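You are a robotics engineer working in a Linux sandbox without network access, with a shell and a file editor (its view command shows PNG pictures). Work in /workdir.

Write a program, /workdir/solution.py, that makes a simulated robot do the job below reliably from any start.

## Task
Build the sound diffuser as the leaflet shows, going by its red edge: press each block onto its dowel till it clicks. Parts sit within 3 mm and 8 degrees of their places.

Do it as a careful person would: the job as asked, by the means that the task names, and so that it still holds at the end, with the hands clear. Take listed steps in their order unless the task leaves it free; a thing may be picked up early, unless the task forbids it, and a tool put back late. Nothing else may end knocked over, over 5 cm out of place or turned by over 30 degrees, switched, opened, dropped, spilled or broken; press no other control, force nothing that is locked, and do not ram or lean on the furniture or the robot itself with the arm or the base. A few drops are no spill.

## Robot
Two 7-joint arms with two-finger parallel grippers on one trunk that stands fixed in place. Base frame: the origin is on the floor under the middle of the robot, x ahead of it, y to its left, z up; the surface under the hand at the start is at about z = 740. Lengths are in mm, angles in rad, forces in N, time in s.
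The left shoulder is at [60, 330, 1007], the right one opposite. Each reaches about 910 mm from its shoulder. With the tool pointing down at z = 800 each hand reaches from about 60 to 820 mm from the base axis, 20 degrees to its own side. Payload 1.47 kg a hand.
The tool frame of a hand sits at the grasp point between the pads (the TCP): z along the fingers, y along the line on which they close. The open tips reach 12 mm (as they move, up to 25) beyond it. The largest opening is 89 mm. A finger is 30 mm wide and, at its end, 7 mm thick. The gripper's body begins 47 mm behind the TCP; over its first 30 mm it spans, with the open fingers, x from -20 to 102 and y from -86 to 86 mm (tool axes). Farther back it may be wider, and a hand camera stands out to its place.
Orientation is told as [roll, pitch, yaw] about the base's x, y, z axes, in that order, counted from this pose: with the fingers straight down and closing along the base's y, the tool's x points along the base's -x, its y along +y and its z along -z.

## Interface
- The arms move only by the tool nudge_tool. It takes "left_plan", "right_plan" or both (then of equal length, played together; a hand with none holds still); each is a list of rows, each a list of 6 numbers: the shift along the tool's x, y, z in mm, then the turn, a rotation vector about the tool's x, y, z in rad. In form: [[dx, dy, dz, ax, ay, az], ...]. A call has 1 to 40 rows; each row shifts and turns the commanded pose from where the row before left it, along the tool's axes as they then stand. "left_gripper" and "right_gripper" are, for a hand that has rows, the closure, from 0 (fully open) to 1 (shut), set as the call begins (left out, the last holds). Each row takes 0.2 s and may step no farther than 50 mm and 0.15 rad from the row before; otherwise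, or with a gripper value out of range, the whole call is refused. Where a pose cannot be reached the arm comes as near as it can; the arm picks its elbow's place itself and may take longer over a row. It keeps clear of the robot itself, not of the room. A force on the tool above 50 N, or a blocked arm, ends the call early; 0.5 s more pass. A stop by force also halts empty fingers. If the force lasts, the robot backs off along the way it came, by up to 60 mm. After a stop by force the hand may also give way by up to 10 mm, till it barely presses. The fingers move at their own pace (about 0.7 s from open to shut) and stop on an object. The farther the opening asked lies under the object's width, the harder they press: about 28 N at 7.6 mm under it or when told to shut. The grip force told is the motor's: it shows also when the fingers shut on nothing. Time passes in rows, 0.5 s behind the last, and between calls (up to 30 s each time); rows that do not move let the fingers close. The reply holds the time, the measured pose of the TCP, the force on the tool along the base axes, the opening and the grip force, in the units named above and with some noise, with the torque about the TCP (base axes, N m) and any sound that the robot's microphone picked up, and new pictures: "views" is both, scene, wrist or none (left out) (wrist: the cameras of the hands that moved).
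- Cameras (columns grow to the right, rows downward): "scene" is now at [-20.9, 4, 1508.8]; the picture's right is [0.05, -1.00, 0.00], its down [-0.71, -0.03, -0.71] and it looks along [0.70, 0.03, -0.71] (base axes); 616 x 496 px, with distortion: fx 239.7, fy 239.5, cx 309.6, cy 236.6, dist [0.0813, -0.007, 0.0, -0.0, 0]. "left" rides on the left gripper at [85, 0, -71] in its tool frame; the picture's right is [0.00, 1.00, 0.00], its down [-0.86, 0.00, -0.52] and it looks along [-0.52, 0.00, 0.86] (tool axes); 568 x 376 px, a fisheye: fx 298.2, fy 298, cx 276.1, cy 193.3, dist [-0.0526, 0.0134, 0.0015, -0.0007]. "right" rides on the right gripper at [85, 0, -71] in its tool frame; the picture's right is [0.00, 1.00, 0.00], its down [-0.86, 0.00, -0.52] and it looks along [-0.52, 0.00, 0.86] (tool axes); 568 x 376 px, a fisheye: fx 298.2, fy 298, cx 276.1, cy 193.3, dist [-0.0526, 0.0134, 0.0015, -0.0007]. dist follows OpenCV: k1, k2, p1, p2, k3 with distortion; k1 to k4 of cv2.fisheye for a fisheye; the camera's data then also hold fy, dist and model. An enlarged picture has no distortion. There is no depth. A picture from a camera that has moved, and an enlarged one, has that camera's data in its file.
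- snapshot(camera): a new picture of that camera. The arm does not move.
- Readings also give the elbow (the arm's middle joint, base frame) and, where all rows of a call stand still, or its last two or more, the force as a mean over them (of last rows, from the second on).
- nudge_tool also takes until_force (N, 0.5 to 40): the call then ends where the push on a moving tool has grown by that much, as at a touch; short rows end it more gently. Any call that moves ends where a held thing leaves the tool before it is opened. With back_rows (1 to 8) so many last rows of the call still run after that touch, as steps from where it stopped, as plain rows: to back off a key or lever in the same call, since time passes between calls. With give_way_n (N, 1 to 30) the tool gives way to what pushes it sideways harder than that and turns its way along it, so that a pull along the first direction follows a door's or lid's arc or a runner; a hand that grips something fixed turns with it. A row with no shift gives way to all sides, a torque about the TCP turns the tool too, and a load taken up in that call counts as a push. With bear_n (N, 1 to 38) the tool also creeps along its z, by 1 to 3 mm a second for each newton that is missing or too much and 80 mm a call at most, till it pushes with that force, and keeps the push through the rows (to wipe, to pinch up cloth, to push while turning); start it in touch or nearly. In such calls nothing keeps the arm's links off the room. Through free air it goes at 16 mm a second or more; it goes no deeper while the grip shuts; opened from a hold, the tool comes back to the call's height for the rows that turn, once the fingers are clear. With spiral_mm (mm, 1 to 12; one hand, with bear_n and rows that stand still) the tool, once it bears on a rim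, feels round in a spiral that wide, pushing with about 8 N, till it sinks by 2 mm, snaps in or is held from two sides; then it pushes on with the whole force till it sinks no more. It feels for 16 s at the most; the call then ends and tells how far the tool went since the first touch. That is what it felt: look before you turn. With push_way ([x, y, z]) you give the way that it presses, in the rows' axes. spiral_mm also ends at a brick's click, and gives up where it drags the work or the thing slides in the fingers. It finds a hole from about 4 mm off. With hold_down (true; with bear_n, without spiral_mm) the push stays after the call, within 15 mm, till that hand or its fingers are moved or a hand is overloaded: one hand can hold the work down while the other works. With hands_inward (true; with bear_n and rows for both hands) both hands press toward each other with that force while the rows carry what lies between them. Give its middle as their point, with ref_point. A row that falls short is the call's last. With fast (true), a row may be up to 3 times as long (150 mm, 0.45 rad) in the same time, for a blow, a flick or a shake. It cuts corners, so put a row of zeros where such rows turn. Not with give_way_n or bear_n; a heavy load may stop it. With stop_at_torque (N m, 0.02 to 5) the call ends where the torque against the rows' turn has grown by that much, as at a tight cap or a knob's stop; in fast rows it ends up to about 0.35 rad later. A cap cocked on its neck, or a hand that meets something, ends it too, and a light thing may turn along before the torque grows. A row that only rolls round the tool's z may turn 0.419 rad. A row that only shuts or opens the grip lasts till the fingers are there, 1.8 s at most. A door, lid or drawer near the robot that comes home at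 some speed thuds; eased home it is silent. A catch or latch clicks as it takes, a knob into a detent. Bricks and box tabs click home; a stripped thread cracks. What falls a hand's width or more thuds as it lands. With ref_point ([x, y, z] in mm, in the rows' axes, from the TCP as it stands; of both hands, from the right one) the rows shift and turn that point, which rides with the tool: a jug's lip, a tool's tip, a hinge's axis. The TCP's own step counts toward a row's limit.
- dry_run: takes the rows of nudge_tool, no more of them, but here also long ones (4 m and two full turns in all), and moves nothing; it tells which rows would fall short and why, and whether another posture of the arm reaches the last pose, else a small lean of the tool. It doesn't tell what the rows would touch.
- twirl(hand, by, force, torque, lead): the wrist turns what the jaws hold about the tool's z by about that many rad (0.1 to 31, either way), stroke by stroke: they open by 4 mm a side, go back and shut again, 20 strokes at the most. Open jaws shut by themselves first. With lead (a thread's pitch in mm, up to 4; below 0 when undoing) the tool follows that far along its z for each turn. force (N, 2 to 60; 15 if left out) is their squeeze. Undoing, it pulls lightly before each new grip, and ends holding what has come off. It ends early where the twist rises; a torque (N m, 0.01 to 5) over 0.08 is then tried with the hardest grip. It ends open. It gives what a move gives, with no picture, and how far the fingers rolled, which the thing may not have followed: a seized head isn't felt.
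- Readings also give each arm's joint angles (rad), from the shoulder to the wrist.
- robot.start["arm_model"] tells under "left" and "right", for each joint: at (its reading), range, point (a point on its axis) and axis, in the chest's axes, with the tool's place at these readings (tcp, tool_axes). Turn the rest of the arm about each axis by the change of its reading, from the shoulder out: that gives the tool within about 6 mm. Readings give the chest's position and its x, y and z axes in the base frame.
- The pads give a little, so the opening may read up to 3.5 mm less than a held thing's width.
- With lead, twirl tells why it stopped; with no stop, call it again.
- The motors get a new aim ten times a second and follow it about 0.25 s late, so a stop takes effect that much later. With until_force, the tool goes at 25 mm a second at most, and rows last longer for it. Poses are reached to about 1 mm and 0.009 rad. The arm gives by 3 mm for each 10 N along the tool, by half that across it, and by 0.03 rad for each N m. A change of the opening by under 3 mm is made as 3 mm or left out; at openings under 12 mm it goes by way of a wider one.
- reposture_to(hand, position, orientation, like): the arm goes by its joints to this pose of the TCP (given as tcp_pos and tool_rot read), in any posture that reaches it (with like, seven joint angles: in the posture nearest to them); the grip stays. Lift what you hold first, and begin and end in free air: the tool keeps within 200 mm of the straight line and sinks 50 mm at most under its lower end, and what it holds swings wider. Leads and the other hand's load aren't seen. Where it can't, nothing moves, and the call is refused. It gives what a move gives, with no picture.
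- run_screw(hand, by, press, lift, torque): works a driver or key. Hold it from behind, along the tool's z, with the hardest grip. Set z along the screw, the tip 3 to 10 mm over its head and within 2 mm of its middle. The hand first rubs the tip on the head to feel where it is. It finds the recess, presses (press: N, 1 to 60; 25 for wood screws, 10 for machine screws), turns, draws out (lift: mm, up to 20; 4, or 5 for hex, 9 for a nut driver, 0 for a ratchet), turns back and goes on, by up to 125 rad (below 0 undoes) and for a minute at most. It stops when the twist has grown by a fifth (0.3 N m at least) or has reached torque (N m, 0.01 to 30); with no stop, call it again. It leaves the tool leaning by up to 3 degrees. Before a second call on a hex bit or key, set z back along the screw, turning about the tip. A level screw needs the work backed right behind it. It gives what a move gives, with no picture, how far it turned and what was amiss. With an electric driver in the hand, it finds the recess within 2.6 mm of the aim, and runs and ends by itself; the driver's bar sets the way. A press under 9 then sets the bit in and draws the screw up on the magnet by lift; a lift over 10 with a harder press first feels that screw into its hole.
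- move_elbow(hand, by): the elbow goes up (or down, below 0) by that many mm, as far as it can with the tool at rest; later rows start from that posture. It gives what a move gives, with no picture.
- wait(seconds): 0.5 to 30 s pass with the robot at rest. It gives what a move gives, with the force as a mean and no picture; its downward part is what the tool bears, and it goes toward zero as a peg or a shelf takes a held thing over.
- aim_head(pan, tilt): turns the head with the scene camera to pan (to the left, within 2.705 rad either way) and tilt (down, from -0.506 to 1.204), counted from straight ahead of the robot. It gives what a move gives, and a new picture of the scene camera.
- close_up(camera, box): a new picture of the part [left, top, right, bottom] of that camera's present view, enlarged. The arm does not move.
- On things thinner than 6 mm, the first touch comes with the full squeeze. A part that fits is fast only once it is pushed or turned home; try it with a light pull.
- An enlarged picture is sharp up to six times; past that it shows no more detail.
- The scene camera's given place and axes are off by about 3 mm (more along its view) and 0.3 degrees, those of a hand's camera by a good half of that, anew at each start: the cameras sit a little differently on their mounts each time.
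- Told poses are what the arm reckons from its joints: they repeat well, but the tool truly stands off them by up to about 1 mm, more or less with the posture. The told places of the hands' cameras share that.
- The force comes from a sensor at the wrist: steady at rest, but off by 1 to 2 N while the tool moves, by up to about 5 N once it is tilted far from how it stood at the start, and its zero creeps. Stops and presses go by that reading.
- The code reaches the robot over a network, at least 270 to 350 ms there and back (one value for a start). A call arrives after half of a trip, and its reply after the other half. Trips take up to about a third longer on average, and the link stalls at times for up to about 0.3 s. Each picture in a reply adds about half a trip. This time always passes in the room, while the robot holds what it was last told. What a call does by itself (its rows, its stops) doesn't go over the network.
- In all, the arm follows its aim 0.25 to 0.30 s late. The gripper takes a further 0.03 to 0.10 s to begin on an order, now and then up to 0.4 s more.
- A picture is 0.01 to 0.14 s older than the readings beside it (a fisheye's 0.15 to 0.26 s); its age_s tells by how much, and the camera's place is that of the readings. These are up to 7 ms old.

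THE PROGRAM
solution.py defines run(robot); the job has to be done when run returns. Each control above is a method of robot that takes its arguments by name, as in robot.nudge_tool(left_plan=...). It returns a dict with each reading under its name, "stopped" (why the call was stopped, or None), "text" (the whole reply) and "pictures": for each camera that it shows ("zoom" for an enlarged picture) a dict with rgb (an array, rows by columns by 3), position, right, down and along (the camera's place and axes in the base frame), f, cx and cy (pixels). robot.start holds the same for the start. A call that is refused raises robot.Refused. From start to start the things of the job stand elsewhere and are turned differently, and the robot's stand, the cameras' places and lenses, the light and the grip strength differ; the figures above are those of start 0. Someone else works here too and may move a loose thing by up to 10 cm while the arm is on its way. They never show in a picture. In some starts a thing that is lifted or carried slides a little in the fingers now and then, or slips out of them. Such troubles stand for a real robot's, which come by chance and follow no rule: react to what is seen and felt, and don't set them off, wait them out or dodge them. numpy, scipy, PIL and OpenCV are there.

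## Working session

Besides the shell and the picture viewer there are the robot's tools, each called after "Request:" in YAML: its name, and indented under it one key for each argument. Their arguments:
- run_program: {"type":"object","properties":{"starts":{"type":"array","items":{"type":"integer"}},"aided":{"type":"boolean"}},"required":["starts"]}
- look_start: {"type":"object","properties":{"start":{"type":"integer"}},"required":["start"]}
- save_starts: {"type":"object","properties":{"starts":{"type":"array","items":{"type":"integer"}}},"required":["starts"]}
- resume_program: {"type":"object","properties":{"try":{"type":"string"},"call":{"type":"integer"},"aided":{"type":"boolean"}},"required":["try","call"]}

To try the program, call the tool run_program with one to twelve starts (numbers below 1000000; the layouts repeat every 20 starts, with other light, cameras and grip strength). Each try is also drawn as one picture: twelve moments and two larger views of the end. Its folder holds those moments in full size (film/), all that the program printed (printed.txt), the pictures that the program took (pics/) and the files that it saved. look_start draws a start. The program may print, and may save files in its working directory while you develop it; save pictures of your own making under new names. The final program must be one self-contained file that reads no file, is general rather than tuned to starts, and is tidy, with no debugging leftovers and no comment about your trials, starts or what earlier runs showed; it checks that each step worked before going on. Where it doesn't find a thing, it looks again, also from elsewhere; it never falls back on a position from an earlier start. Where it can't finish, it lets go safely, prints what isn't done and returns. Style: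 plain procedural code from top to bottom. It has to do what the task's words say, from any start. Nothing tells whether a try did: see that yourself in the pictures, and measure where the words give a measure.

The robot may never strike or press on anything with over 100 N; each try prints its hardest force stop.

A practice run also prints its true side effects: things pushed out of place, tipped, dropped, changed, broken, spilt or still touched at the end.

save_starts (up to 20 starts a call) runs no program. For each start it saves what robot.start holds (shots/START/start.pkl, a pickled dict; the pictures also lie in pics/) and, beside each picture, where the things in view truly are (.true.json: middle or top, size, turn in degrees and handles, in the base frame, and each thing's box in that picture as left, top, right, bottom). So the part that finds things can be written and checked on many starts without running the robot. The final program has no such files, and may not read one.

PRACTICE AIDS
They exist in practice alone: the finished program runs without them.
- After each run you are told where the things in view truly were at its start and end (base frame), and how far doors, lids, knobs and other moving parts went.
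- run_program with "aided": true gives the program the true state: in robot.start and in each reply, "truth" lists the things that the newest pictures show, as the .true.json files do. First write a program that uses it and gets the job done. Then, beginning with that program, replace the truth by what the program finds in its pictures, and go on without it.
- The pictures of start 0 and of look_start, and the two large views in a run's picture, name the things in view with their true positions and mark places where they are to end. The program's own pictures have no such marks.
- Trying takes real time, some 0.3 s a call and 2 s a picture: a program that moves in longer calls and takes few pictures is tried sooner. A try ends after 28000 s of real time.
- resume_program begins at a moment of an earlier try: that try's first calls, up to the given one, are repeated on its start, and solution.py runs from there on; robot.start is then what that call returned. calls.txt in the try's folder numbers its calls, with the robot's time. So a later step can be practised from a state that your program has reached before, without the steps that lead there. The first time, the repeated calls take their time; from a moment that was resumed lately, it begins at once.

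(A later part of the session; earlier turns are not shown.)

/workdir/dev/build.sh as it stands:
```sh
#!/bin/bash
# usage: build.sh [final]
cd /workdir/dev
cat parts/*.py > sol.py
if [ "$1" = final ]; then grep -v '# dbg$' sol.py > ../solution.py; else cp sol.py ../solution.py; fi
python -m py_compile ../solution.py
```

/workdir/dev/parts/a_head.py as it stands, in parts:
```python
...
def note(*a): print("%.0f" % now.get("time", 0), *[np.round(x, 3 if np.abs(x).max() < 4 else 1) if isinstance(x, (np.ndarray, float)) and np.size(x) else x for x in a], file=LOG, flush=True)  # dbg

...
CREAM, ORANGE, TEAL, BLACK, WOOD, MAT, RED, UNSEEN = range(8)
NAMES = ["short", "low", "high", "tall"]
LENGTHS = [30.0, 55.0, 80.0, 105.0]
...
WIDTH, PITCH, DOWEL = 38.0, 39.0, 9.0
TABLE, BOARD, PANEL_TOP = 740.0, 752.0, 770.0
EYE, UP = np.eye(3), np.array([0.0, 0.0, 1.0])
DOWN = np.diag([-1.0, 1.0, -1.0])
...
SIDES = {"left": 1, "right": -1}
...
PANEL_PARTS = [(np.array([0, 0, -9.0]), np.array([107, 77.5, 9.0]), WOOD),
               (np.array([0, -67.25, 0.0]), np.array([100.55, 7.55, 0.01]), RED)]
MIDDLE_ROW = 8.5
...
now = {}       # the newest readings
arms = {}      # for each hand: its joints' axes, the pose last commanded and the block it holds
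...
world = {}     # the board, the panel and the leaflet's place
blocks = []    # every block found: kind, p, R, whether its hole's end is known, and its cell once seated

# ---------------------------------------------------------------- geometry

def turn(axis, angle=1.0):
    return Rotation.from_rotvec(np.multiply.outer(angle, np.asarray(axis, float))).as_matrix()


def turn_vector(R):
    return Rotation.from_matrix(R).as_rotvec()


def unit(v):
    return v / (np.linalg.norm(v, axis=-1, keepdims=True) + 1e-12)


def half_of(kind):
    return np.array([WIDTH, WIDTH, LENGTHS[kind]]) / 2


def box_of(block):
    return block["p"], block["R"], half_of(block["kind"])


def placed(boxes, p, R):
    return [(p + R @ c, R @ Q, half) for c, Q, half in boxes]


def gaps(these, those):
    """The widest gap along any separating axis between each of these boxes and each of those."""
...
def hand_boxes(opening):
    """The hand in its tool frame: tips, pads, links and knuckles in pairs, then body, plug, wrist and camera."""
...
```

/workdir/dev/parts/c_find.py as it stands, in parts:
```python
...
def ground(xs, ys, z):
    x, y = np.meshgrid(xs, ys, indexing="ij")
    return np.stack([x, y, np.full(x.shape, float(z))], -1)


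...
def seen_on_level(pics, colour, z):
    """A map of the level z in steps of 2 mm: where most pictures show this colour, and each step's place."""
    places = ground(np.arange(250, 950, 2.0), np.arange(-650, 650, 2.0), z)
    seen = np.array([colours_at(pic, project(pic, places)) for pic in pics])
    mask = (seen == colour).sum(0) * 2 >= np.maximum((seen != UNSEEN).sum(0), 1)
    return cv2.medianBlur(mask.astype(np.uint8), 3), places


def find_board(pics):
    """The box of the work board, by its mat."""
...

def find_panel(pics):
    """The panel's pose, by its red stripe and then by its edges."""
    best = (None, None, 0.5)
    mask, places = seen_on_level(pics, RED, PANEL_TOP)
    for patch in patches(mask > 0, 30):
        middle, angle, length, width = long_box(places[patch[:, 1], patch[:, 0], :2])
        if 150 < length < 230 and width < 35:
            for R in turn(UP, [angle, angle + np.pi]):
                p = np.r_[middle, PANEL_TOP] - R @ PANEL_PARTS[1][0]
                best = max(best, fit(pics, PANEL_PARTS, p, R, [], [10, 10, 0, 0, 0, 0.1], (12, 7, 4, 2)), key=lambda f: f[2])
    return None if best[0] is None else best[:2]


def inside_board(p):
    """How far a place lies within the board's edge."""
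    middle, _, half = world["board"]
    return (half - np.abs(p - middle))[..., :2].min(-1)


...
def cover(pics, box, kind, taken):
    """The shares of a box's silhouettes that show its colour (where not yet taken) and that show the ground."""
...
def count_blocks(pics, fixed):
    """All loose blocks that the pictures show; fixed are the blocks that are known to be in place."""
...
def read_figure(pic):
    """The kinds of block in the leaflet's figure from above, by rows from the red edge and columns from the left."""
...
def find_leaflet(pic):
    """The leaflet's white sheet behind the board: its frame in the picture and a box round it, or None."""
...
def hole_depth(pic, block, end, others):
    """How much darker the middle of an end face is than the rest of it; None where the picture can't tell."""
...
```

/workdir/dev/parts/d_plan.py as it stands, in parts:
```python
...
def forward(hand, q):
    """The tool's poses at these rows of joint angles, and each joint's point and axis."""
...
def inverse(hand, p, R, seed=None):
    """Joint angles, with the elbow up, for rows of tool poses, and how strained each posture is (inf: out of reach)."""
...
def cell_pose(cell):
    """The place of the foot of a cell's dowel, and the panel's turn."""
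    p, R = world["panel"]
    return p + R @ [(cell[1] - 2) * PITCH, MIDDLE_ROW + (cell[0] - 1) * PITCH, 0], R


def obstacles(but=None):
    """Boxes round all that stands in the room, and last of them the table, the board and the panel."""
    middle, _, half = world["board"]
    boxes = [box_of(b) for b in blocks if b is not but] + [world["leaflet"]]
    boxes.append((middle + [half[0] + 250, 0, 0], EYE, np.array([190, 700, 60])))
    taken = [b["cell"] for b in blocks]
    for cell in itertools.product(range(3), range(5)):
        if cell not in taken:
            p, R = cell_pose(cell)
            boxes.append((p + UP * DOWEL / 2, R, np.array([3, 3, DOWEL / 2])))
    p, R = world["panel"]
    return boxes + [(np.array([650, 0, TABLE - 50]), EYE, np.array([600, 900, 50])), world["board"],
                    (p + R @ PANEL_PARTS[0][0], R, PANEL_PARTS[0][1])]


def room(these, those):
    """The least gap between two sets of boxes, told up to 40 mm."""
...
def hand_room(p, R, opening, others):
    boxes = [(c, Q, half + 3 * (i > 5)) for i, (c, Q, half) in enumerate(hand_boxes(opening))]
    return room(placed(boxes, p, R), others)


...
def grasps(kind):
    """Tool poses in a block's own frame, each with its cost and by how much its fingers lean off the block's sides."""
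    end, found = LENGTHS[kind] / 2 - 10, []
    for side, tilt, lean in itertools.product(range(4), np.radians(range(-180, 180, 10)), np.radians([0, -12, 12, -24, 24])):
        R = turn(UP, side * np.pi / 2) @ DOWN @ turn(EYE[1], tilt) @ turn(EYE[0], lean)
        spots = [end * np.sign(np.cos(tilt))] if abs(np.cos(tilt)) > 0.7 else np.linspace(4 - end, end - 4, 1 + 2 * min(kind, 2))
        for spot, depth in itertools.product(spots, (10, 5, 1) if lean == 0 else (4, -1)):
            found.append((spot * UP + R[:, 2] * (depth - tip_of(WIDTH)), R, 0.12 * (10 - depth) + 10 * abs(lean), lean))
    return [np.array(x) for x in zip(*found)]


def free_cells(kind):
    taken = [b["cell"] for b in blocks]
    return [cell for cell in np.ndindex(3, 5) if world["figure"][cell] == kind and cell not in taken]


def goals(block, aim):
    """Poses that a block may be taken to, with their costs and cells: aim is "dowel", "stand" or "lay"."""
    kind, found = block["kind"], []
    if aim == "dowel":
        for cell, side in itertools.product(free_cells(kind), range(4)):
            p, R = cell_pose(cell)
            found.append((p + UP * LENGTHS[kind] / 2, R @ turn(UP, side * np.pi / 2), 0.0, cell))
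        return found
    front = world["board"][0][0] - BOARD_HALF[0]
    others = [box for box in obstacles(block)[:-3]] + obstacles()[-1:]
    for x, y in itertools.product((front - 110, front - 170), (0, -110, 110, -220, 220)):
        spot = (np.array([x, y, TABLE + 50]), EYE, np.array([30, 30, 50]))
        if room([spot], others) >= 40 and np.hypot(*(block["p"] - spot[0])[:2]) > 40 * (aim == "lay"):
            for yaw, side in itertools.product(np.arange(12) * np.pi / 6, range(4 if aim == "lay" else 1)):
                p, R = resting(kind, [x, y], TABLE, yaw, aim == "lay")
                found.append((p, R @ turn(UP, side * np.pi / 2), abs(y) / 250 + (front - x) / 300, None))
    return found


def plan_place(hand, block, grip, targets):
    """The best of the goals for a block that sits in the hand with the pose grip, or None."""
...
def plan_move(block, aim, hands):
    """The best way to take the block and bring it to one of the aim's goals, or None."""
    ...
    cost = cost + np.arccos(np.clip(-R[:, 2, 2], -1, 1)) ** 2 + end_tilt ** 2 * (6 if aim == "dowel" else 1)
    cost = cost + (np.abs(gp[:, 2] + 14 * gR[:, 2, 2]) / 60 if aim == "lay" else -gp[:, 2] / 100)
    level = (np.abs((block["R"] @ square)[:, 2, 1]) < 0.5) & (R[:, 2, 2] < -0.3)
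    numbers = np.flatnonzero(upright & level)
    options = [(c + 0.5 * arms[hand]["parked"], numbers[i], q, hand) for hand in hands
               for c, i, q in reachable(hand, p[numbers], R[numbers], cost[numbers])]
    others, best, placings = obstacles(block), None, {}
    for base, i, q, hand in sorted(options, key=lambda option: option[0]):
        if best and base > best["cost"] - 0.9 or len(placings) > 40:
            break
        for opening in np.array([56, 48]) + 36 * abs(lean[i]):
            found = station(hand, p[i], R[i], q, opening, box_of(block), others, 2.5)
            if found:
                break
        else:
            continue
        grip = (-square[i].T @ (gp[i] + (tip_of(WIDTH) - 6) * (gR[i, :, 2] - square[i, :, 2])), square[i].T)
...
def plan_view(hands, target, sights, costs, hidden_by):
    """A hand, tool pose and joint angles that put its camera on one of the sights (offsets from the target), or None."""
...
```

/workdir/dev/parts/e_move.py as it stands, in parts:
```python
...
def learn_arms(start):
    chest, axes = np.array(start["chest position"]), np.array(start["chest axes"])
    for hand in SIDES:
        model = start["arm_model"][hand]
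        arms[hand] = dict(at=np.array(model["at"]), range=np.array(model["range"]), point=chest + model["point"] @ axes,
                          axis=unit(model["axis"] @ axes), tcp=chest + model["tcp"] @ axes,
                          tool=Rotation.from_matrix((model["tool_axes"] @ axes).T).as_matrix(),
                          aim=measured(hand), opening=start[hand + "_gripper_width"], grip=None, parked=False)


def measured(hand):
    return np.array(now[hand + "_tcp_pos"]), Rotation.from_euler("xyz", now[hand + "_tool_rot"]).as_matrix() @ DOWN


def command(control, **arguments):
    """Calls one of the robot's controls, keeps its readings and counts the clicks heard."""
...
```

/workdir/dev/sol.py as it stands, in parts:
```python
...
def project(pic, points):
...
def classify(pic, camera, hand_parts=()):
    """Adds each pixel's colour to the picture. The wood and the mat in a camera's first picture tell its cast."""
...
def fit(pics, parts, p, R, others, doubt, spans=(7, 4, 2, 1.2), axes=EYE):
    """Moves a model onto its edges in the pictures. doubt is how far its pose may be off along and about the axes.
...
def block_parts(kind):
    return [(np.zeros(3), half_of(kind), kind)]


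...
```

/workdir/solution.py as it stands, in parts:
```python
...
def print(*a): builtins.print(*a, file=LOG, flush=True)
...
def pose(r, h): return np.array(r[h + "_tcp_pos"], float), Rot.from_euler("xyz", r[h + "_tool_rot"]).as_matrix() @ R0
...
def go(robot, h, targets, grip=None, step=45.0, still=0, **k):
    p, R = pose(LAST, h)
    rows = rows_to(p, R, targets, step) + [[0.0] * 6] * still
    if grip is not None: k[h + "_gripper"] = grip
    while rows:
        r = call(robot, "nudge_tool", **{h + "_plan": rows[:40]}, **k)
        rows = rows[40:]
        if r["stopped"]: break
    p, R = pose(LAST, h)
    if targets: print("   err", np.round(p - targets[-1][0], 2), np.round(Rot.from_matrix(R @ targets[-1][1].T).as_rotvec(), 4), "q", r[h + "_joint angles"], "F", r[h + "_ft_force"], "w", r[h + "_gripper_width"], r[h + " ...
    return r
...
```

```bash
cd /workdir/dev; python - <<'E'
s=open('parts/d_plan.py').read()
s=s.replace("0.12 * (10 - depth) + 10 * abs(lean)","0.12 * (10 - depth) + 25 * abs(lean)")
s=s.replace("""                found.append((p, R @ turn(UP, side * np.pi / 2), abs(y) / 250 + (front - x) / 300, None))""","""                askew = (aim == "lay") * (1 - (R[0, 2] if block["known"] else abs(R[0, 2])))
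                found.append((p, R @ turn(UP, side * np.pi / 2), abs(y) / 200 + (front - x - 110) / 200 + 2 * askew, None))""")
s=s.replace("if best and base > best[\"cost\"] - 0.9 or","if best and base > best[\"cost\"] - 0.3 or")
open('parts/d_plan.py','w').write(s)
s=open('parts/a_head.py').read()
s=s.replace('''

# ---------------------------------------------------------------- geometry''','''

class Trouble(Exception):
    """A step did not go as expected; the work goes on after a fresh look at the table."""


# ---------------------------------------------------------------- geometry''')
open('parts/a_head.py','w').write(s)
E
cat >> parts/e_move.py <<'E'


def glide(robot, hand, poses, step=40.0, **options):
    """Takes the tool straight through these poses. Returns whether a touch ended the move."""
    (p, R), rows, line = arms[hand]["aim"], [], []
    for q, Q in poses:
        twist = turn_vector(R.T @ Q)
        count = int(max(np.linalg.norm(q - p) / step, np.linalg.norm(twist) / 0.14)) + 1
        for _ in range(count):
            rows.append(np.r_[R.T @ (q - p) / count, twist / count].tolist())
            R = R @ turn(twist / count)
        line += [(spot, Q) for spot in np.linspace(p, q, int(np.linalg.norm(q - p) * 4) + 2)]
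        p, R = q, Q
    stopped = command(robot.nudge_tool, **{hand + "_plan": rows}, **options)["stopped"]
    place, tool = measured(hand)
    touched = bool(stopped) and "until_force" in options
    arms[hand]["aim"] = min(line, key=lambda pose: np.linalg.norm(pose[0] - place)) if touched else (p, R)
    if stopped and not touched or np.linalg.norm(arms[hand]["aim"][0] - place) > 5:
        arms[hand]["aim"] = place, tool
        raise Trouble(f"the {hand} hand was stopped: {stopped}")
    check_hold(hand)
    return touched


def check_hold(hand):
    if arms[hand]["grip"] and now[hand + "_gripper_width"] < WIDTH - 12:
        raise Trouble("a block slipped out of the fingers")


def set_opening(robot, hand, opening):
    arms[hand]["opening"] = max(opening, WIDTH)
    command(robot.nudge_tool, **{hand + "_plan": [[0.0] * 6], hand + "_gripper": float(np.clip(1 - opening / 88.5, 0, 1))})


def swing(robot, hand, p, R, q, splits=2):
    """Goes to a pose by the joints, in halves if the robot won't go the whole way at once."""
    angles = Rotation.from_matrix(R @ DOWN).as_euler("xyz")
    try:
        reply = command(robot.reposture_to, hand=hand, position=p.tolist(), orientation=angles.tolist(), like=q.tolist())
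    except robot.Refused as refusal:
        note("   refused", refusal)  # dbg
        if not splits:
            raise Trouble(f"the {hand} arm can't go there: {refusal}")
        halfway = (q + now[hand + "_joint angles"]) / 2
        place, tool = forward(hand, halfway[None])[:2]
        swing(robot, hand, place[0], tool[0], halfway, splits - 1)
        return swing(robot, hand, p, R, q, splits - 1)
    if np.abs(q - now[hand + "_joint angles"]).max() > 0.15: note("   posture differs", q, np.array(now[hand + "_joint angles"]))  # dbg
    arms[hand]["aim"] = measured(hand) if reply["stopped"] else (p, R)
    check_hold(hand)
    if reply["stopped"]:
        raise Trouble(f"the {hand} arm was stopped: {reply['stopped']}")


def way_room(hand, postures):
    """The room that the hand and its load have along the way through these postures: at worst, and at its ends."""
    arm = arms[hand]
    q = np.vstack([np.linspace(a, b, int(np.abs(a - b).max() / 0.04) + 2) for a, b in zip(postures, postures[1:])])
    boxes, others = hand_boxes(arm["opening"]), obstacles(arm.get("block"))
    if arm["grip"]:
        boxes.append((*arm["grip"], half_of(arm["block"]["kind"])))
    rooms = [room(placed(boxes, p, R), others) for p, R in zip(*forward(hand, q)[:2])]
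    return min(rooms), min(rooms[0], rooms[-1])


def raised(hand, p, R, q, by):
    """A stop above this pose, drawn toward the shoulder where it would be out of reach."""
    inward = unit((arms[hand]["point"][0] - p) * [1, 1, 0])
    places = p + by * UP + np.outer([0, 20, 40, 70, 100, 140], inward)
    angles, strain = inverse(hand, places, np.array([R] * len(places)), q)
    return [(places[i], R, angles[i]) for i in np.flatnonzero(strain < np.inf)[:1]]


def travel(robot, hand, goal):
    """Parks the other arm and takes this one to the goal, by way of higher stops where things stand between."""
    other = "left" if hand == "right" else "right"
    if not goal.get("parked"):
        park(robot, other)
    here, there = (*measured(hand), np.array(now[hand + "_joint angles"])), (goal["above"], goal["tool"], goal["q"])
    ways = []
    for first, last in ((0, 0), (50, 0), (0, 50), (100, 0), (0, 100), (50, 50), (100, 100), (170, 170)):
        stops = (raised(hand, *here, first) if first else []) + (raised(hand, *there, last) if last else []) + [there]
        least, ends = way_room(hand, [here[2]] + [stop[2] for stop in stops])
        ways.append((least, stops))
        if least > min(18, ends - 2):
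            break
    least, stops = max(ways[::-1], key=lambda way: way[0])
    note("   travel", hand, goal["above"], "stops", len(stops), "room", float(least))  # dbg
    arms[hand]["parked"] = False
    for stop in stops:
        swing(robot, hand, *stop)


def park(robot, hand):
    if not arms[hand]["parked"]:
        p, R = np.array([330, 600 * SIDES[hand], 1050.0]), turn(UP, np.pi + 0.8 * SIDES[hand]) @ DOWN
        travel(robot, hand, dict(above=p, tool=R, q=inverse(hand, p[None], R[None])[0][0], parked=True))
        arms[hand]["parked"] = True


E
cat > parts/f_look.py <<'E'
# ---------------------------------------------------------------- looking

def tidy(pic):
    return {key: np.array(value) if isinstance(value, (list, tuple)) else value for key, value in pic.items()}


def picture(robot, hand):
    pic = tidy(command(robot.snapshot, camera=hand)["pictures"][hand])
    parts = placed(hand_boxes(now[hand + "_gripper_width"])[:10], *measured(hand))
    world["shots"] = world.get("shots", 0) + 1  # dbg
    return classify(pic, hand, [(c, R, half + 1.5) for c, R, half in parts])


def enlarged(robot, camera, pic, spots):
    """A close-up of the part of a picture that holds these pixel places."""
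    size = pic["rgb"].shape[1::-1]
    box = np.r_[np.clip(spots.min(0), 0, np.subtract(size, 24)), np.clip(spots.max(0), 24, size)]
    reply = command(robot.close_up, camera=camera, box=[int(side) for side in box])
    return classify(tidy(reply["pictures"]["zoom"]), camera)


def scene_pictures(robot, pan=0.0, tilt=0.8):
    """The head camera's whole view, and close-ups of the table's left, right and front."""
    whole = tidy(command(robot.aim_head, pan=pan, tilt=tilt)["pictures"]["scene"])
    regions = [((480, 900), (-90, 520)), ((480, 900), (-580, 30)), ((250, 540), (-450, 450))]
    tiles = [enlarged(robot, "scene", whole, project(whole, ground(xs, ys, BOARD).reshape(-1, 3))) for xs, ys in regions]
    return classify(whole, "scene"), tiles


def view_from_above(robot, hands, place, height):
    sights = [np.array([back, 0, height]) for back in (-20, -70, -120, 30)]
    view = plan_view(hands, np.r_[place, BOARD], sights, [0, 0.3, 0.6, 0.3], [])
    if view is None:
        return []
    travel(robot, view["hand"], view)
    return [picture(robot, view["hand"])]


def find_things(robot):
    """Finds the board, the panel and the leaflet and reads the leaflet, turning the head if need be."""
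    for pan, tilt in ((0.0, 0.8), (0.25, 0.7), (-0.25, 0.7), (0.0, 0.55)):
        whole, tiles = scene_pictures(robot, pan, tilt)
        world["board"] = world["board"] or find_board(tiles)
        world["panel"] = world["panel"] or find_panel(tiles)
        leaflet = world["board"] and find_leaflet(whole)
        if leaflet and world["figure"] is None:
            frame, world["leaflet"] = leaflet[0].reshape(2, 2), leaflet[1]
            world["figure"] = read_figure(enlarged(robot, "scene", whole, frame + [[-8, -4], [8, 8]]))
        if world["panel"] and world["figure"] is not None:
            return
    if world["panel"] and world["leaflet"]:
        p, R, _ = world["leaflet"]
        for hand, side in itertools.product(SIDES, (0, 120, -120)):
            view = plan_view([hand], p + R @ [-40, -120, -60], [R @ [-260, side, 200]], [0], [])
            if view and world["figure"] is None:
                view_from_above(robot, [hand], world["panel"][0][:2], 330)
                travel(robot, hand, view)
                pic = picture(robot, hand)
                world["figure"] = read_figure(enlarged(robot, hand, pic, project(pic, p + R @ [-40, -120, -60]) + [[-130], [130]]))


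def panel_parts():
    """The panel's model with the blocks that sit on it."""
    seated = [(b["cell"], b["kind"]) for b in blocks if b["cell"]]
    return PANEL_PARTS + [(np.array([(column - 2) * PITCH, MIDDLE_ROW + (row - 1) * PITCH, LENGTHS[kind] / 2]), half_of(kind), kind)
                          for (row, column), kind in seated]


def move_panel(p, R):
    world["panel"] = p, R
    for block in blocks:
        if block["cell"]:
            block["p"], block["R"] = cell_pose(block["cell"])[0] + UP * LENGTHS[block["kind"]] / 2, R


def survey(robot, thorough=False):
    """Looks the table over with all three cameras and finds the panel and the loose blocks anew."""
    middle = world["board"][0][:2]
    places = {hand: [middle + [15, side * 110], middle + [15, side * 290]] for hand, side in SIDES.items()}
    views = []
    for hand, side in SIDES.items():
        extra = [middle + [-270, side * 130], middle + [-200, side * 400], middle + [110, side * 200]] if thorough else []
        for place in places[hand] + extra:
            views += view_from_above(robot, [hand], place, 280 if thorough else 340)
        park(robot, hand)
    tiles = scene_pictures(robot)[1]
    parts = panel_parts()
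    for start in (world["panel"], find_panel(tiles, parts), find_panel(views, parts)):
        p, R, share = fit(views, parts, *(start or world["panel"]), [], [10, 10, 0, 0, 0, 0.1], (10, 6, 3, 2))
        if share > 0.4:
            break
    else:
        raise Trouble("the panel is not to be seen")
    shift = p - fit(tiles, parts, p, R, [], [8, 8, 0, 0, 0, 0], (12, 7, 4, 2))[0]
    for tile in tiles:
        tile["position"] = tile["position"] + shift
    world["board"] = find_board(tiles) or world["board"]
    move_panel(p, R)
    blocks[:] = count_blocks(tiles + views, [b for b in blocks if b["cell"]])
    note("survey", p, share, "shift", shift, [(b["kind"], b["p"].round().tolist(), round(b.get("share", 0), 2).__float__()) for b in blocks if not b["cell"]])  # dbg


def refresh(pic, block):
    """Corrects the poses of a block and of its neighbours by a picture from close by."""
    for other in sorted(blocks, key=lambda b: b is not block):
        if not other["cell"] and np.linalg.norm(other["p"] - block["p"]) < 130:
            around = [box_of(b) for b in blocks if b is not other]
            p, R, share = fit([pic], block_parts(other["kind"]), other["p"], other["R"], around, [6, 6, 0, 0, 0, 0.15], (9, 5, 3, 2))
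            own, bare, whole = cover([pic], (p, R, half_of(other["kind"])), other["kind"], [pic["colours"] == UNSEEN])
            if other is block: note("   refresh", p - other["p"], float(share), float(own), float(bare))  # dbg
            if share > 0.5 and bare < 0.15:
                other["p"], other["R"] = p, R
            elif other is block:
                raise Trouble(f"a {NAMES[block['kind']]} block is not where it was")


def check_end(robot, hand, pic, block, end):
    """Learns from one end face where a block's hole is. Returns whether the picture told it."""
    p, R, half = box_of(block)
    corners = p + np.array(list(itertools.product((-24, 24), (-24, 24), [end * half[2]]))) @ R.T
    others = [box_of(b) for b in blocks if b is not block]
    if hole_depth(pic, block, end, others) is None:
        return False
    rough = hole_depth(pic, block, end, others)  # dbg
    depth = hole_depth(enlarged(robot, hand, pic, project(pic, corners)), block, end, others)
    note("   hole", block["kind"], "up" if abs(R[2, 2]) > .7 else "side", rough, depth)  # dbg
    if depth is None or 0.1 < depth < 0.16:
        return False
    if (depth > 0.1) == (end > 0):
        block["R"] = R @ turn(EYE[0], np.pi)
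    block["known"] = True
    return True


def look_for_hole(robot, block):
    """Looks at the ends of a lying block till one of them tells where its hole is."""
    block["looked"], views = True, []
    others = [box_of(b) for b in blocks if b is not block] + obstacles()[-1:]
    for end in (1, -1):
        normal = end * block["R"][:, 2]
        sights = [far * turn(UP, side) @ (np.cos(high) * normal + np.sin(high) * UP)
                  for far, side, high in itertools.product((160, 220), (0, -0.4, 0.4, -0.75, 0.75), (0.6, 0.8, 1.0))]
        sights = [sight for sight in sights if unit(sight) @ normal > 0.48]
        costs = [np.linalg.norm(sight) / 150 - 3 * unit(sight) @ normal for sight in sights]
        view = plan_view(SIDES, block["p"] + normal * (LENGTHS[block["kind"]] / 2 + 9), sights, costs, others)
        views += [(view, end)] if view else []
    for view, end in sorted(views, key=lambda pair: pair[0]["cost"]):
        travel(robot, view["hand"], view)
        pic = picture(robot, view["hand"])
        refresh(pic, block)
        if check_end(robot, view["hand"], pic, block, end):
            return


def check_grip(robot, hand):
    """Measures how the held block sits in the fingers. Returns the picture."""
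    arm, pic = arms[hand], picture(robot, hand)
    check_hold(hand)
    (p, R), (gp, gR), best = measured(hand), arm["grip"], (None, None, 0.0)
    for slide, sink, pitch in itertools.product((0, -7, 7), (0, 7), (0, -0.2, 0.2)):
        start = p + R @ (gp + [slide, 0, sink]), R @ turn(EYE[1], pitch) @ gR
        found = fit([pic], block_parts(arm["block"]["kind"]), *start, [], [4, 2, 4, 0.004, 0.08, 0.004], (5, 3, 1.5, 0.8), R)
        best = max(best, found, key=lambda f: f[2])
        if best[2] > 0.85:
            break
    if best[2] < 0.5:
        raise Trouble("the block is not seen in the fingers")
    arm["grip"] = R.T @ (best[0] - p), R.T @ best[1]
    note("   grip", arm["grip"][0] - gp, turn_vector(arm["grip"][1] @ gR.T), float(best[2]), now[hand + "_gripper_width"], now[hand + "_grip_force"])  # dbg
    return pic


E
cat > parts/g_task.py <<'E'
# ---------------------------------------------------------------- the job

def upright(block):
    return block["R"][2, 2] > 0.7


def held_box(hand):
    (p, R), (gp, gR) = measured(hand), arms[hand]["grip"]
    return p + R @ gp, R @ gR, half_of(arms[hand]["block"]["kind"])


def take(robot, move):
    """Picks a block up as planned. Returns False if a last look shows that the plan no longer fits."""
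    hand, block, (gp, gR) = move["hand"], move["block"], move["grasp"]
    travel(robot, hand, move)
    set_opening(robot, hand, move["opening"])
    pic = picture(robot, hand)
    planned = block["p"] + block["R"] @ gp
    refresh(pic, block)
    if upright(block) and not block["known"] and check_end(robot, hand, pic, block, 1) and not upright(block):
        return False
    p, R = block["p"] + block["R"] @ gp, block["R"] @ gR
    if hand_room(p, R, move["opening"], obstacles()) < 1:
        return False
    above = p + move["above"] - planned
    if glide(robot, hand, [(above, R), (p, R)], until_force=8) and np.linalg.norm(measured(hand)[0] - p) > 3:
        raise Trouble("the fingers met something on the way to a block")
    set_opening(robot, hand, 0)
    if abs(now[hand + "_gripper_width"] - WIDTH) > 4:
        raise Trouble("the fingers did not close on a block")
    arms[hand].update(block=block, grip=move["grip"])
    glide(robot, hand, [(above, R)], step=20)
    check_grip(robot, hand)
    return True


def let_go(robot, hand, rise):
    arms[hand].update(block=None, grip=None)
    set_opening(robot, hand, WIDTH + 14)
    p, R = arms[hand]["aim"]
    glide(robot, hand, [(p + rise * UP, R)], step=25)


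def set_down(robot, hand, place):
    """Sets the held block on the table at the planned place."""
    block, (gp, gR) = arms[hand]["block"], arms[hand]["grip"]
    R = place["R"] @ gR.T
    p = place["p"] - R @ gp
    touched = glide(robot, hand, [(p + 45 * UP, R)]) or glide(robot, hand, [(p - 8 * UP, R)], until_force=5)
    rest = held_box(hand)[0]
    note("   set down", rest - place["p"])  # dbg
    if not touched or rest[2] > place["p"][2] + 7:
        raise Trouble("a block did not come down on the table")
    block.update(p=np.r_[rest[:2], place["p"][2]], R=place["R"], looked=False)
    block["known"] &= not upright(block)
    let_go(robot, hand, 55)


def press(robot, hand, force):
    """Bears straight down with this force, feeling round for the way if the block stands on a rim."""
    way = arms[hand]["aim"][1].T @ -UP
    command(robot.nudge_tool, **{hand + "_plan": [[0.0] * 6] * 2}, bear_n=force, spiral_mm=3, push_way=way.tolist())
    arms[hand]["aim"] = measured(hand)
    check_hold(hand)


def seat(robot, hand, place, pic):
    """Lowers the held block between its neighbours onto its dowel and presses it till it clicks."""
    block, cell = arms[hand]["block"], place["cell"]
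    length = LENGTHS[block["kind"]]
    tops = {b["cell"]: LENGTHS[b["kind"]] for b in blocks if b["cell"]}
    for attempt in range(3):
        loose = [box_of(b) for b in blocks if not b["cell"] and b is not block]
        p, R, share = fit([pic], panel_parts(), *world["panel"], loose + [held_box(hand)], [5, 5, 3, 0.001, 0.001, 0.05], (7, 4, 2, 1.2))
        note("   panel", p - world["panel"][0], turn_vector(R @ world["panel"][1].T), float(share))  # dbg
        if share < 0.45:
            raise Trouble("the panel is not where it was")
        world["panel"] = p, R
        foot = cell_pose(cell)[0]
        move_panel(np.r_[p[:2], PANEL_TOP], turn(UP, np.arctan2(R[1, 0], R[0, 0])))
        (gp, gR), panel = arms[hand]["grip"], world["panel"][1]
        sole = gp - gR[:, 2] * length / 2
        height = lambda: (measured(hand)[0] + measured(hand)[1] @ sole - foot)[2]
        Q = max(panel @ turn(UP, np.arange(4) * np.pi / 2), key=lambda Q: np.trace(Q.T @ held_box(hand)[1]))
        R, start = Q @ gR.T, height()
        glide(robot, hand, [(foot + start * UP - R @ sole, R)])
        home, path = foot - measured(hand)[1] @ sole, []
        rims = [(tops.get((cell[0] + dy, cell[1] + dx), 0), panel @ [dx, dy, 0]) for dx, dy in ((1, 0), (-1, 0), (0, 1), (0, -1))]
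        for level in sorted({top for top, _ in rims if top}, reverse=True):
            aside = -0.9 * sum(way for top, way in rims if top == level)
            path += [home + aside + (level + h) * UP for h in (4, -3)]
        clicks = world["clicks"]
        glide(robot, hand, [(spot, R) for spot in path + [home + (DOWEL + 4) * UP, home + 2 * UP]], until_force=6)
        note("   lowered to", float(height()), [int(t) for t, _ in rims], measured(hand)[0] - home, np.array(now[hand + "_ft_force"]))  # dbg
        for force in (10, 10, 10, 30, 38):
            before = height()
            if world["clicks"] == clicks and (before > DOWEL + 4) == (force == 10):
                press(robot, hand, force)
                note("   pressed", force, float(height()), (measured(hand)[0] + measured(hand)[1] @ sole - foot)[:2] @ panel[:2, :2], np.array(now[hand + "_ft_force"]), world["clicks"] - clicks)  # dbg
        if world["clicks"] > clicks:
            block["cell"] = cell
            move_panel(*world["panel"])
            return let_go(robot, hand, 45)
        p, R = arms[hand]["aim"]
        glide(robot, hand, [(p + (start - height()) * UP, R)], step=20)
        pic = check_grip(robot, hand)
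    raise Trouble(f"a {NAMES[block['kind']]} block did not click onto its dowel")


def bring(robot, hand, aims):
    """Takes the held block to a goal of the first of these aims that its grip allows."""
    block = arms[hand]["block"]
    for aim in aims:
        place = plan_place(hand, block, arms[hand]["grip"], goals(block, aim))
        if place:
            travel(robot, hand, place)
            pic = check_grip(robot, hand)
            return seat(robot, hand, place, pic) if place["cell"] else set_down(robot, hand, place)
    raise Trouble("there is no place for the block as it sits in the fingers")


def best_move(candidates, clearing=False):
    """The cheapest move that brings one of these blocks nearer to its dowel, or just out of the way."""
    moves = []
    for block in candidates:
        if upright(block):
            aims = {"stand": 0} if clearing else {"dowel": 0, "stand": 6}
        else:
            aims = {"stand": 0, "lay": 4} if block["known"] else {"lay": 2}
        for aim, extra in aims.items():
            bonus = extra - 4 * (inside_board(block["p"]) < -50)
            if not moves or bonus < min(cost for cost, _ in moves):
                move = plan_move(block, aim, SIDES)
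                moves += [(move["cost"] + bonus, move)] if move else []
    return min(moves, key=lambda pair: pair[0])[1] if moves else None


def advance(robot, kind):
    """Does one step toward seating a block of this kind."""
    loose = [b for b in blocks if not b["cell"]]
    wanted = [b for b in loose if b["kind"] == kind]
    if not wanted:
        raise Trouble(f"a {NAMES[kind]} block is not to be found")
    near = [b for b in loose if b["kind"] != kind and any(gaps([box_of(b)], [box_of(w)]) < 45 for w in wanted)]
    t0 = time.process_time()  # dbg
    move = best_move(wanted) or best_move(near, clearing=True)
    if not move:
        raise Trouble(f"no hand gets at a {NAMES[kind]} block")
    block = move["block"]
    note("MOVE", block["kind"], block["p"], block["R"][:, 2], block["known"], move["aim"], move["hand"], float(move["cost"]), *move["info"], "cpu %.1f" % (time.process_time() - t0))  # dbg
    if not (upright(block) or block["known"] or block.get("looked")):
        look_for_hole(robot, block)
    elif take(robot, move):
        bring(robot, move["hand"], [move["aim"], "stand", "lay"])


def back_off(robot, hand):
    """Leaves whatever the hand was doing: sets down what it still holds and takes it up, open."""
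    arm = arms[hand]
    arm["aim"] = measured(hand)
    if arm["grip"] and now[hand + "_gripper_width"] > WIDTH - 12:
        try:
            p, R = arm["aim"]
            glide(robot, hand, [(p + 30 * UP, R)])
            return bring(robot, hand, ["stand", "lay"])
        except Trouble:
            arm["grip"], (p, R) = None, arm["aim"]
            if now[hand + "_gripper_width"] > WIDTH - 12:
                glide(robot, hand, [(p - 250 * UP, R)], until_force=5)
    if arm["parked"]:
        return
    let_go(robot, hand, 50)


def build(robot):
    """Seats the blocks kind by kind, in the leaflet's order; after any trouble it looks the table over again."""
    troubles, stale = 0, True
    for kind in range(4):
        fruitless = 0
        for _ in range(50):
            left = len(free_cells(kind))
            if not left or fruitless > 6:
                break
            try:
                if stale:
                    for hand in SIDES:
                        back_off(robot, hand)
                    survey(robot, thorough=fruitless > 1)
                    stale = False
                advance(robot, kind)
            except (Trouble, robot.Refused) as trouble:
                print("Looking again:", trouble)
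                note("TROUBLE", trouble)  # dbg
                stale, fruitless = True, fruitless + 1
            if len(free_cells(kind)) < left:
                fruitless = 0


def run(robot):
    now.update(robot.start)
    learn_arms(robot.start)
    world.update(board=None, panel=None, leaflet=None, figure=None, clicks=0)
    for hand in SIDES:
        park(robot, hand)
    find_things(robot)
    missing = [name for name in ("board", "panel", "figure") if world[name] is None]
    if missing:
        print("Nothing is done: not found:", ", ".join(missing))
        return
    note("figure", world["figure"].tolist(), world["leaflet"][0], casts)  # dbg
    build(robot)
    for hand in SIDES:
        back_off(robot, hand) if arms[hand]["grip"] else None
        park(robot, hand)
    left = [f"{len(free_cells(kind))} {NAMES[kind]}" for kind in range(4) if free_cells(kind)]
    print("Not done: blocks still off their dowels: " + ", ".join(left) if left else "All 15 blocks have clicked onto their dowels.")
E
python - <<'E'
s=open('/workdir/dev/parts/c_find.py').read()
s=s.replace('def find_panel(pics):','def find_panel(pics, parts=PANEL_PARTS):').replace("best = max(best, fit(pics, PANEL_PARTS, p, R, []","best = max(best, fit(pics, parts, p, R, []").replace("best = (None, None, 0.5)","best = (None, None, 0.4)")
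open('/workdir/dev/parts/c_find.py','w').write(s)
s=open('/workdir/dev/parts/d_plan.py').read()
s=s.replace('''    middle, _, half = world["board"]
    boxes = [box_of(b)''','''    if not (world["board"] and world["panel"] and world["leaflet"]):
        return [(np.array([650, 0, TABLE]), EYE, np.array([600, 900, 130]))]
    middle, _, half = world["board"]
    boxes = [box_of(b)''')
open('/workdir/dev/parts/d_plan.py','w').write(s)
E
./build.sh; python -m pyflakes ../solution.py 2>&1 | head; wc -l ../solution.py
```

```text
python3.13: No module named pyflakes
1188 ../solution.py
```

Request:
run_program:
  starts: [0,21]

```text
start 0: the program ran to its end; ended at 2962 s after 1387 calls; force stops 0; side effects: none; picture: runs/008_start0/film.png
truly, at the start (base frame, mm): diffuser backing panel middle [616.0, -50.0, 765.0], turned -90.0 degrees; tall diffuser block middle [815.0, 156.0, 771.0], turned -71.0 degrees; tall diffuser block middle [796.0, -227.0, 771.0], turned 73.0 degrees; tall diffuser block middle [759.0, 182.0, 804.0], turned -90.0 degrees; tall diffuser block middle [790.0, -301.0, 771.0], turned -81.0 degrees; high diffuser block middle [705.0, 111.0, 771.0], turned 31.0 degrees; high diffuser block middle [729.0, -214.0, 771.0], turned -94.0 degrees; high diffuser block middle [731.0, 241.0, 771.0], turned -70.0 degrees; high diffuser block middle [674.0, -308.0, 771.0], turned 109.0 degrees; low diffuser block middle [651.0, -379.0, 771.0], turned 176.0 degrees; low diffuser block middle [739.0, 319.0, 771.0], turned 70.0 degrees; low diffuser block middle [575.0, 117.0, 771.0], turned 36.0 degrees; low diffuser block middle [610.0, -224.0, 771.0], turned -148.0 degrees; short diffuser block middle [592.0, 224.0,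 767.0], turned 80.0 degrees; short diffuser block middle [575.0, -285.0, 767.0], turned 170.0 degrees; short diffuser block middle [626.0, 286.0, 767.0], turned -178.0 degrees
truly, at the end (base frame, mm): diffuser backing panel middle [577.0, -52.0, 765.0], turned -90.0 degrees; tall diffuser block middle [815.0, 156.0, 771.0], turned -75.0 degrees; tall diffuser block middle [445.0, 198.0, 792.0], turned 149.0 degrees; tall diffuser block middle [448.0, -276.0, 759.0], turned -150.0 degrees; tall diffuser block middle [394.0, -170.0, 759.0], turned -72.0 degrees; high diffuser block middle [418.0, 110.0, 780.0], turned -120.0 degrees; high diffuser block middle [729.0, -214.0, 771.0], turned -102.0 degrees; high diffuser block middle [623.0, 27.0, 810.0], turned -89.0 degrees; high diffuser block middle [545.0, 26.0, 810.0], turned 90.0 degrees; low diffuser block middle [651.0, -379.0, 771.0], turned 176.0 degrees; low diffuser block middle [739.0, 319.0, 771.0], turned 71.0 degrees; low diffuser block middle [333.0, -39.0, 759.0], turned -23.0 degrees; low diffuser block middle [610.0, -224.0, 771.0], turned -150.0 degrees; short diffuser block middle [592.0, 224.0, 767.0], turned 80.0 degrees; short diffuser block middle [585.0, -91.0, 785.0], turned -179.0 degrees; short diffuser block middle [413.0, -1.0, 755.0], turned -118.0 degrees
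Looking again: the fingers did not close on a block
Looking again: the left hand was stopped: None
Looking again: the left arm can't go there: it found no way there; nothing moved
Looking again: the fingers did not close on a block
Looking again: a short block is not where it was
Looking again: a short block is not where it was
Looking again: the fingers did not close on a block
Looking again: a short block is not where it was
Looking again: a block did not come down on the table
Looking again: a low block is not where it was
Looking again: a low block is not where it was
Looking again: a low block is not where it was
Looking again: a low block is not where it was
Looking again: a low block is not where it was
Looking again: a low block is not where it was
Looking again: a block did not come down on the table
Looking again: the left hand was stopped: None
Looking again: the left hand was stopped: None
Looking again: the left hand was stopped: None
Looking again: the left hand was stopped: None
Looking again: the right hand was stopped: None
Looking again: the right hand was stopped: None
Looking again: the right hand was stopped: None
Looking again: the right hand was stopped: None
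Looking again: the right hand was stopped: None
Looking again: the right hand was stopped: None
Looking again: the left hand was stopped: None
Looking again: a block did not come down on the table
Looking again: the right arm can't go there: it found no way there; nothing moved
Looking again: a tall block is not where it was
Looking again: a tall block is not where it was
Looking again: a tall block is not where it was
Looking again: a tall block is not where it was
Not done: blocks still off their dowels: 2 short, 4 low, 2 high, 4 tall

start 21: the program ran to its end; ended at 2654 s after 1191 calls; force stops 0; side effects: none; picture: runs/008_start21/film.png
truly, at the start (base frame, mm): diffuser backing panel middle [617.0, -94.0, 765.0], turned -91.0 degrees; tall diffuser block middle [816.0, 76.0, 771.0], turned -1.0 degrees; tall diffuser block middle [738.0, -178.0, 771.0], turned -94.0 degrees; tall diffuser block middle [813.0, 162.0, 771.0], turned -6.0 degrees; tall diffuser block middle [756.0, -328.0, 804.0], turned -91.0 degrees; high diffuser block middle [686.0, 65.0, 792.0], turned -91.0 degrees; high diffuser block middle [687.0, -239.0, 771.0], turned 155.0 degrees; high diffuser block middle [687.0, 137.0, 792.0], turned -91.0 degrees; high diffuser block middle [693.0, -329.0, 771.0], turned -15.0 degrees; low diffuser block middle [636.0, -398.0, 771.0], turned -1.0 degrees; low diffuser block middle [673.0, 241.0, 771.0], turned 26.0 degrees; low diffuser block middle [611.0, 66.0, 779.0], turned -91.0 degrees; low diffuser block middle [607.0, -254.0, 779.0], turned -91.0 degrees; short diffuser block middle [573.0, 159.0, 767.0], turned 127.0 degrees; short diffuser block middle [600.0, -339.0, 767.0], turned -124.0 degrees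; short diffuser block middle [570.0, 252.0, 767.0], turned 43.0 degrees
truly, at the end (base frame, mm): diffuser backing panel middle [564.0, -102.0, 765.0], turned -92.0 degrees; tall diffuser block middle [816.0, 76.0, 771.0], turned -1.0 degrees; tall diffuser block middle [420.0, -117.0, 759.0], turned 76.0 degrees; tall diffuser block middle [813.0, 162.0, 771.0], turned -7.0 degrees; tall diffuser block middle [445.0, -37.0, 759.0], turned 89.0 degrees; high diffuser block middle [536.0, -23.0, 810.0], turned -91.0 degrees; high diffuser block middle [569.0, -181.0, 810.0], turned 88.0 degrees; high diffuser block middle [614.0, -26.0, 810.0], turned -92.0 degrees; high diffuser block middle [610.0, -143.0, 810.0], turned 87.0 degrees; low diffuser block middle [611.0, -104.0, 798.0], turned 88.0 degrees; low diffuser block middle [575.0, -25.0, 798.0], turned -92.0 degrees; low diffuser block middle [535.0, -62.0, 798.0], turned -93.0 degrees; low diffuser block middle [531.0, -179.0, 798.0], turned -92.0 degrees; short diffuser block middle [574.0, -64.0, 785.0], turned 177.0 degrees; short diffuser block middle [571.0, -142.0, 785.0], turned -92.0 degrees; short diffuser block middle [533.0, -101.0, 785.0], turned 88.0 degrees
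Looking again: the left hand was stopped: None
Looking again: the left hand was stopped: None
Looking again: the left hand was stopped: None
Looking again: the left hand was stopped: None
Looking again: the left hand was stopped: None
Looking again: the left hand was stopped: None
Looking again: the left hand was stopped: None
Looking again: the left hand was stopped: None
Looking again: the left hand was stopped: None
Looking again: the right hand was stopped: None
Looking again: the right hand was stopped: None
Looking again: the right hand was stopped: None
Looking again: the right hand was stopped: None
Looking again: the right hand was stopped: None
Looking again: the right hand was stopped: None
Looking again: the right hand was stopped: None
Looking again: a tall block is not where it was
Looking again: a tall block is not where it was
Looking again: a tall block is not where it was
Looking again: a tall block is not where it was
Looking again: a tall block is not where it was
Not done: blocks still off their dowels: 4 tall
```

```bash
cd /workdir/runs/008_start21; grep -v -e travel log.txt | cut -c1-210 | head -70
```

```text
9      reply: None ['2.81 times; it has an f, cx and cy of its own']
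9      reply: None ['2.82 times; it has an f, cx and cy of its own']
9      reply: None ['1.55 times; it has an f, cx and cy of its own']
9      reply: None ['3.17 times; it has an f, cx and cy of its own']
9 figure [[2, 1, 0, 3, 1], [1, 0, 3, 0, 2], [2, 3, 1, 2, 3]] [987.   57.7 853.7] {'scene': np.float64(-0.08999999999999964)}
15      reply: None ['taken']
18      reply: None ['taken']
24      reply: None ['taken']
26      reply: None ['taken']
31      reply: None ['2.81 times; it has an f, cx and cy of its own']
31      reply: None ['2.82 times; it has an f, cx and cy of its own']
31      reply: None ['1.55 times; it has an f, cx and cy of its own']
31 survey [618.5 -94.  770. ] 0.722 shift [-4.3 -2.1  0. ] [(3, [740.0, -178.0, 771.0], 0.8), (2, [694.0, -329.0, 771.0], 0.7), (3, [814.0, 163.0, 771.0], 0.87), (2, [688.0, 66.0, 792.0], 0.86), (2, [688.0, -24
31 MOVE 0 [573.8 159.4 767. ] [-0.  0.  1.] False dowel left 0.611 tilt 0 lean 0 end 0 room 9.0 open 56 (1, 1) [0.3, 0.5, 0.0, 1.9, 0.0, 0.7, -0.6] cpu 0.4
43      reply: None ['taken']
43    refresh [-0.15  -1.081 -0.   ] 0.84 0.717 0.011
43      reply: None ['5.81 times; it has an f, cx and cy of its own']
43    hole 0 up -0.002 0.006
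51      reply: None ['taken']
51    grip [-0.572 -1.028  2.45 ] [ 0.    -0.003 -0.   ] 1.0 38.5 28.0
55      reply: None ['taken']
55    grip [-1.108  0.161 -0.133] [ 0.     0.014 -0.   ] 1.0 38.0 27.9
55    panel [-3.4    0.978 -2.867] [ 0.    -0.     0.002] 0.751
60    lowered to 2.176 [0, 0, 0, 0] [0.657 0.659 2.18 ] [0.9 0.3 0.9]
69      reply: stopped in row 2 (left hand): it sank and bears again, or is held from two sides; the commanded pose is now the measured one ['the left tool went since the first touch: [-4.9, -0.4, -1.2]', 'hear
69    pressed 30 1.078 [-0.1 -4.2] [0.1 1.1 0.2] 1
72 MOVE 0 [571.3 250.  767. ] [-0. -0.  1.] False dowel left 0.117 tilt 0 lean 0 end 0 room 9.0 open 56 (0, 2) [0.2, 0.4, 0.0, 2.0, 0.0, 0.7, -0.7] cpu 0.2
77      reply: None ['taken']
77    refresh [-0.22   1.417 -0.   ] 0.92 0.705 0.041
77      reply: None ['5.87 times; it has an f, cx and cy of its own']
77    hole 0 up 0.005 0.016
85      reply: None ['taken']
85    grip [-2.136 -0.049  2.443] [ 0.    -0.011 -0.   ] 1.0 38.0 27.6
90      reply: None ['taken']
90    grip [-0.512  0.292 -0.026] [-0.     0.017  0.   ] 1.0 38.0 28.0
90    panel [-3.157 -0.923 -2.654] [0.    0.    0.014] 0.926
94    lowered to 2.179 [0, 0, 0, 0] [-0.062 -0.161  2.174] [-0.8  0.2  0.1]
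105      reply: stopped in row 2 (left hand): it sank and bears again, or is held from two sides; the commanded pose is now the measured one ['the left tool went since the first touch: [-7.3, -0.8, -1.3]', 'hea
105    pressed 30 0.322 [ 1.2 -6.8] [-0.9 -0.1  0.4] 1
108 MOVE 0 [ 601.4 -338.7  767. ] [-0. -0.  1.] False dowel right 0.714 tilt 0 lean 0 end 0 room 6.5 open 56 (1, 3) [-0.0, 0.5, 0.0, 1.9, -0.0, 0.7, 0.6] cpu 0.1
116      reply: None ['taken']
116    refresh [-0.978 -0.782 -0.   ] 0.96 0.745 0.006
116      reply: None ['5.87 times; it has an f, cx and cy of its own']
116    hole 0 up 0.042 0.065
124      reply: None ['taken']
124    grip [-0.944 -0.647  1.365] [ 0.    -0.013 -0.   ] 0.958 38.0 27.8
127      reply: None ['taken']
127    grip [-1.154 -0.638  1.376] [-0.     0.003 -0.   ] 1.0 38.0 27.6
127    panel [-6.6 -2.8 -2.9] [-0.     0.    -0.007] 0.706
132      reply: stopped in row 3 (right hand): the force on the tool changed by as much as was asked; the commanded pose now lies on the row's line, as far along as the tool got ["stopped in row 3 (right hand):
132    lowered to 6.8 [0, 0, 0, 0] [-0.5  1.2  6.8] [0.1 1.  0.5]
136      reply: stopped in row 2 (right hand): it sank and bears again, or is held from two sides; the commanded pose is now the measured one ['the right tool went since the first touch: [-0.7, 0.5, -6.9]', 'he
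136    pressed 30 -0.034 [-1.6   -1.585] [-0.4  0.5  0.8] 1
139 MOVE 1 [ 607.4 -254.9  779.5] [-0.  0.  1.] False dowel right -0.112 tilt 0 lean 0 end 0 room 9.0 open 56 (0, 4) [0.1, 0.5, 0.0, 1.9, -0.0, 0.8, 0.1] cpu 0.1
143      reply: None ['taken']
143    refresh [ 0.127  1.048 -0.   ] 1.0 0.737 0.034
143      reply: None ['5.81 times; it has an f, cx and cy of its own']
143    hole 1 up -0.006 0.007
151      reply: None ['taken']
151    grip [-1.05  -0.205  2.44 ] [-0.    -0.005  0.   ] 1.0 38.0 27.4
153      reply: None ['taken']
153    grip [-0.481 -0.836  0.714] [ 0.    -0.002 -0.   ] 1.0 38.0 28.1
153    panel [-0.721 -0.014 -2.967] [-0.  0. -0.] 0.803
158      reply: stopped in row 3 (right hand): the force on the tool changed by as much as was asked; the commanded pose now lies on the row's line, as far along as the tool got ["stopped in row 3 (right hand):
158    lowered to 6.6 [0, 0, 0, 0] [0.1 0.6 6.6] [-0.2  0.5  0.8]
162      reply: stopped in row 2 (right hand): it sank and bears again, or is held from two sides; the commanded pose is now the measured one ['the right tool went since the first touch: [-0.4, 0.5, -7.9]', 'he
162    pressed 30 -1.4 [-0.764 -0.968] [ 0.1  0.1 -1.2] 1
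164 MOVE 1 [612.3  65.7 779.5] [ 0. -0.  1.] False dowel right -0.004 tilt 0 lean 0 end 0 room 9.0 open 56 (0, 1) [0.6, 0.9, 0.0, 1.1, -0.0, 1.1, 0.6] cpu 0.1
170      reply: None ['taken']
170    refresh [-0.66   0.389 -0.   ] 0.935 0.738 0.03
```

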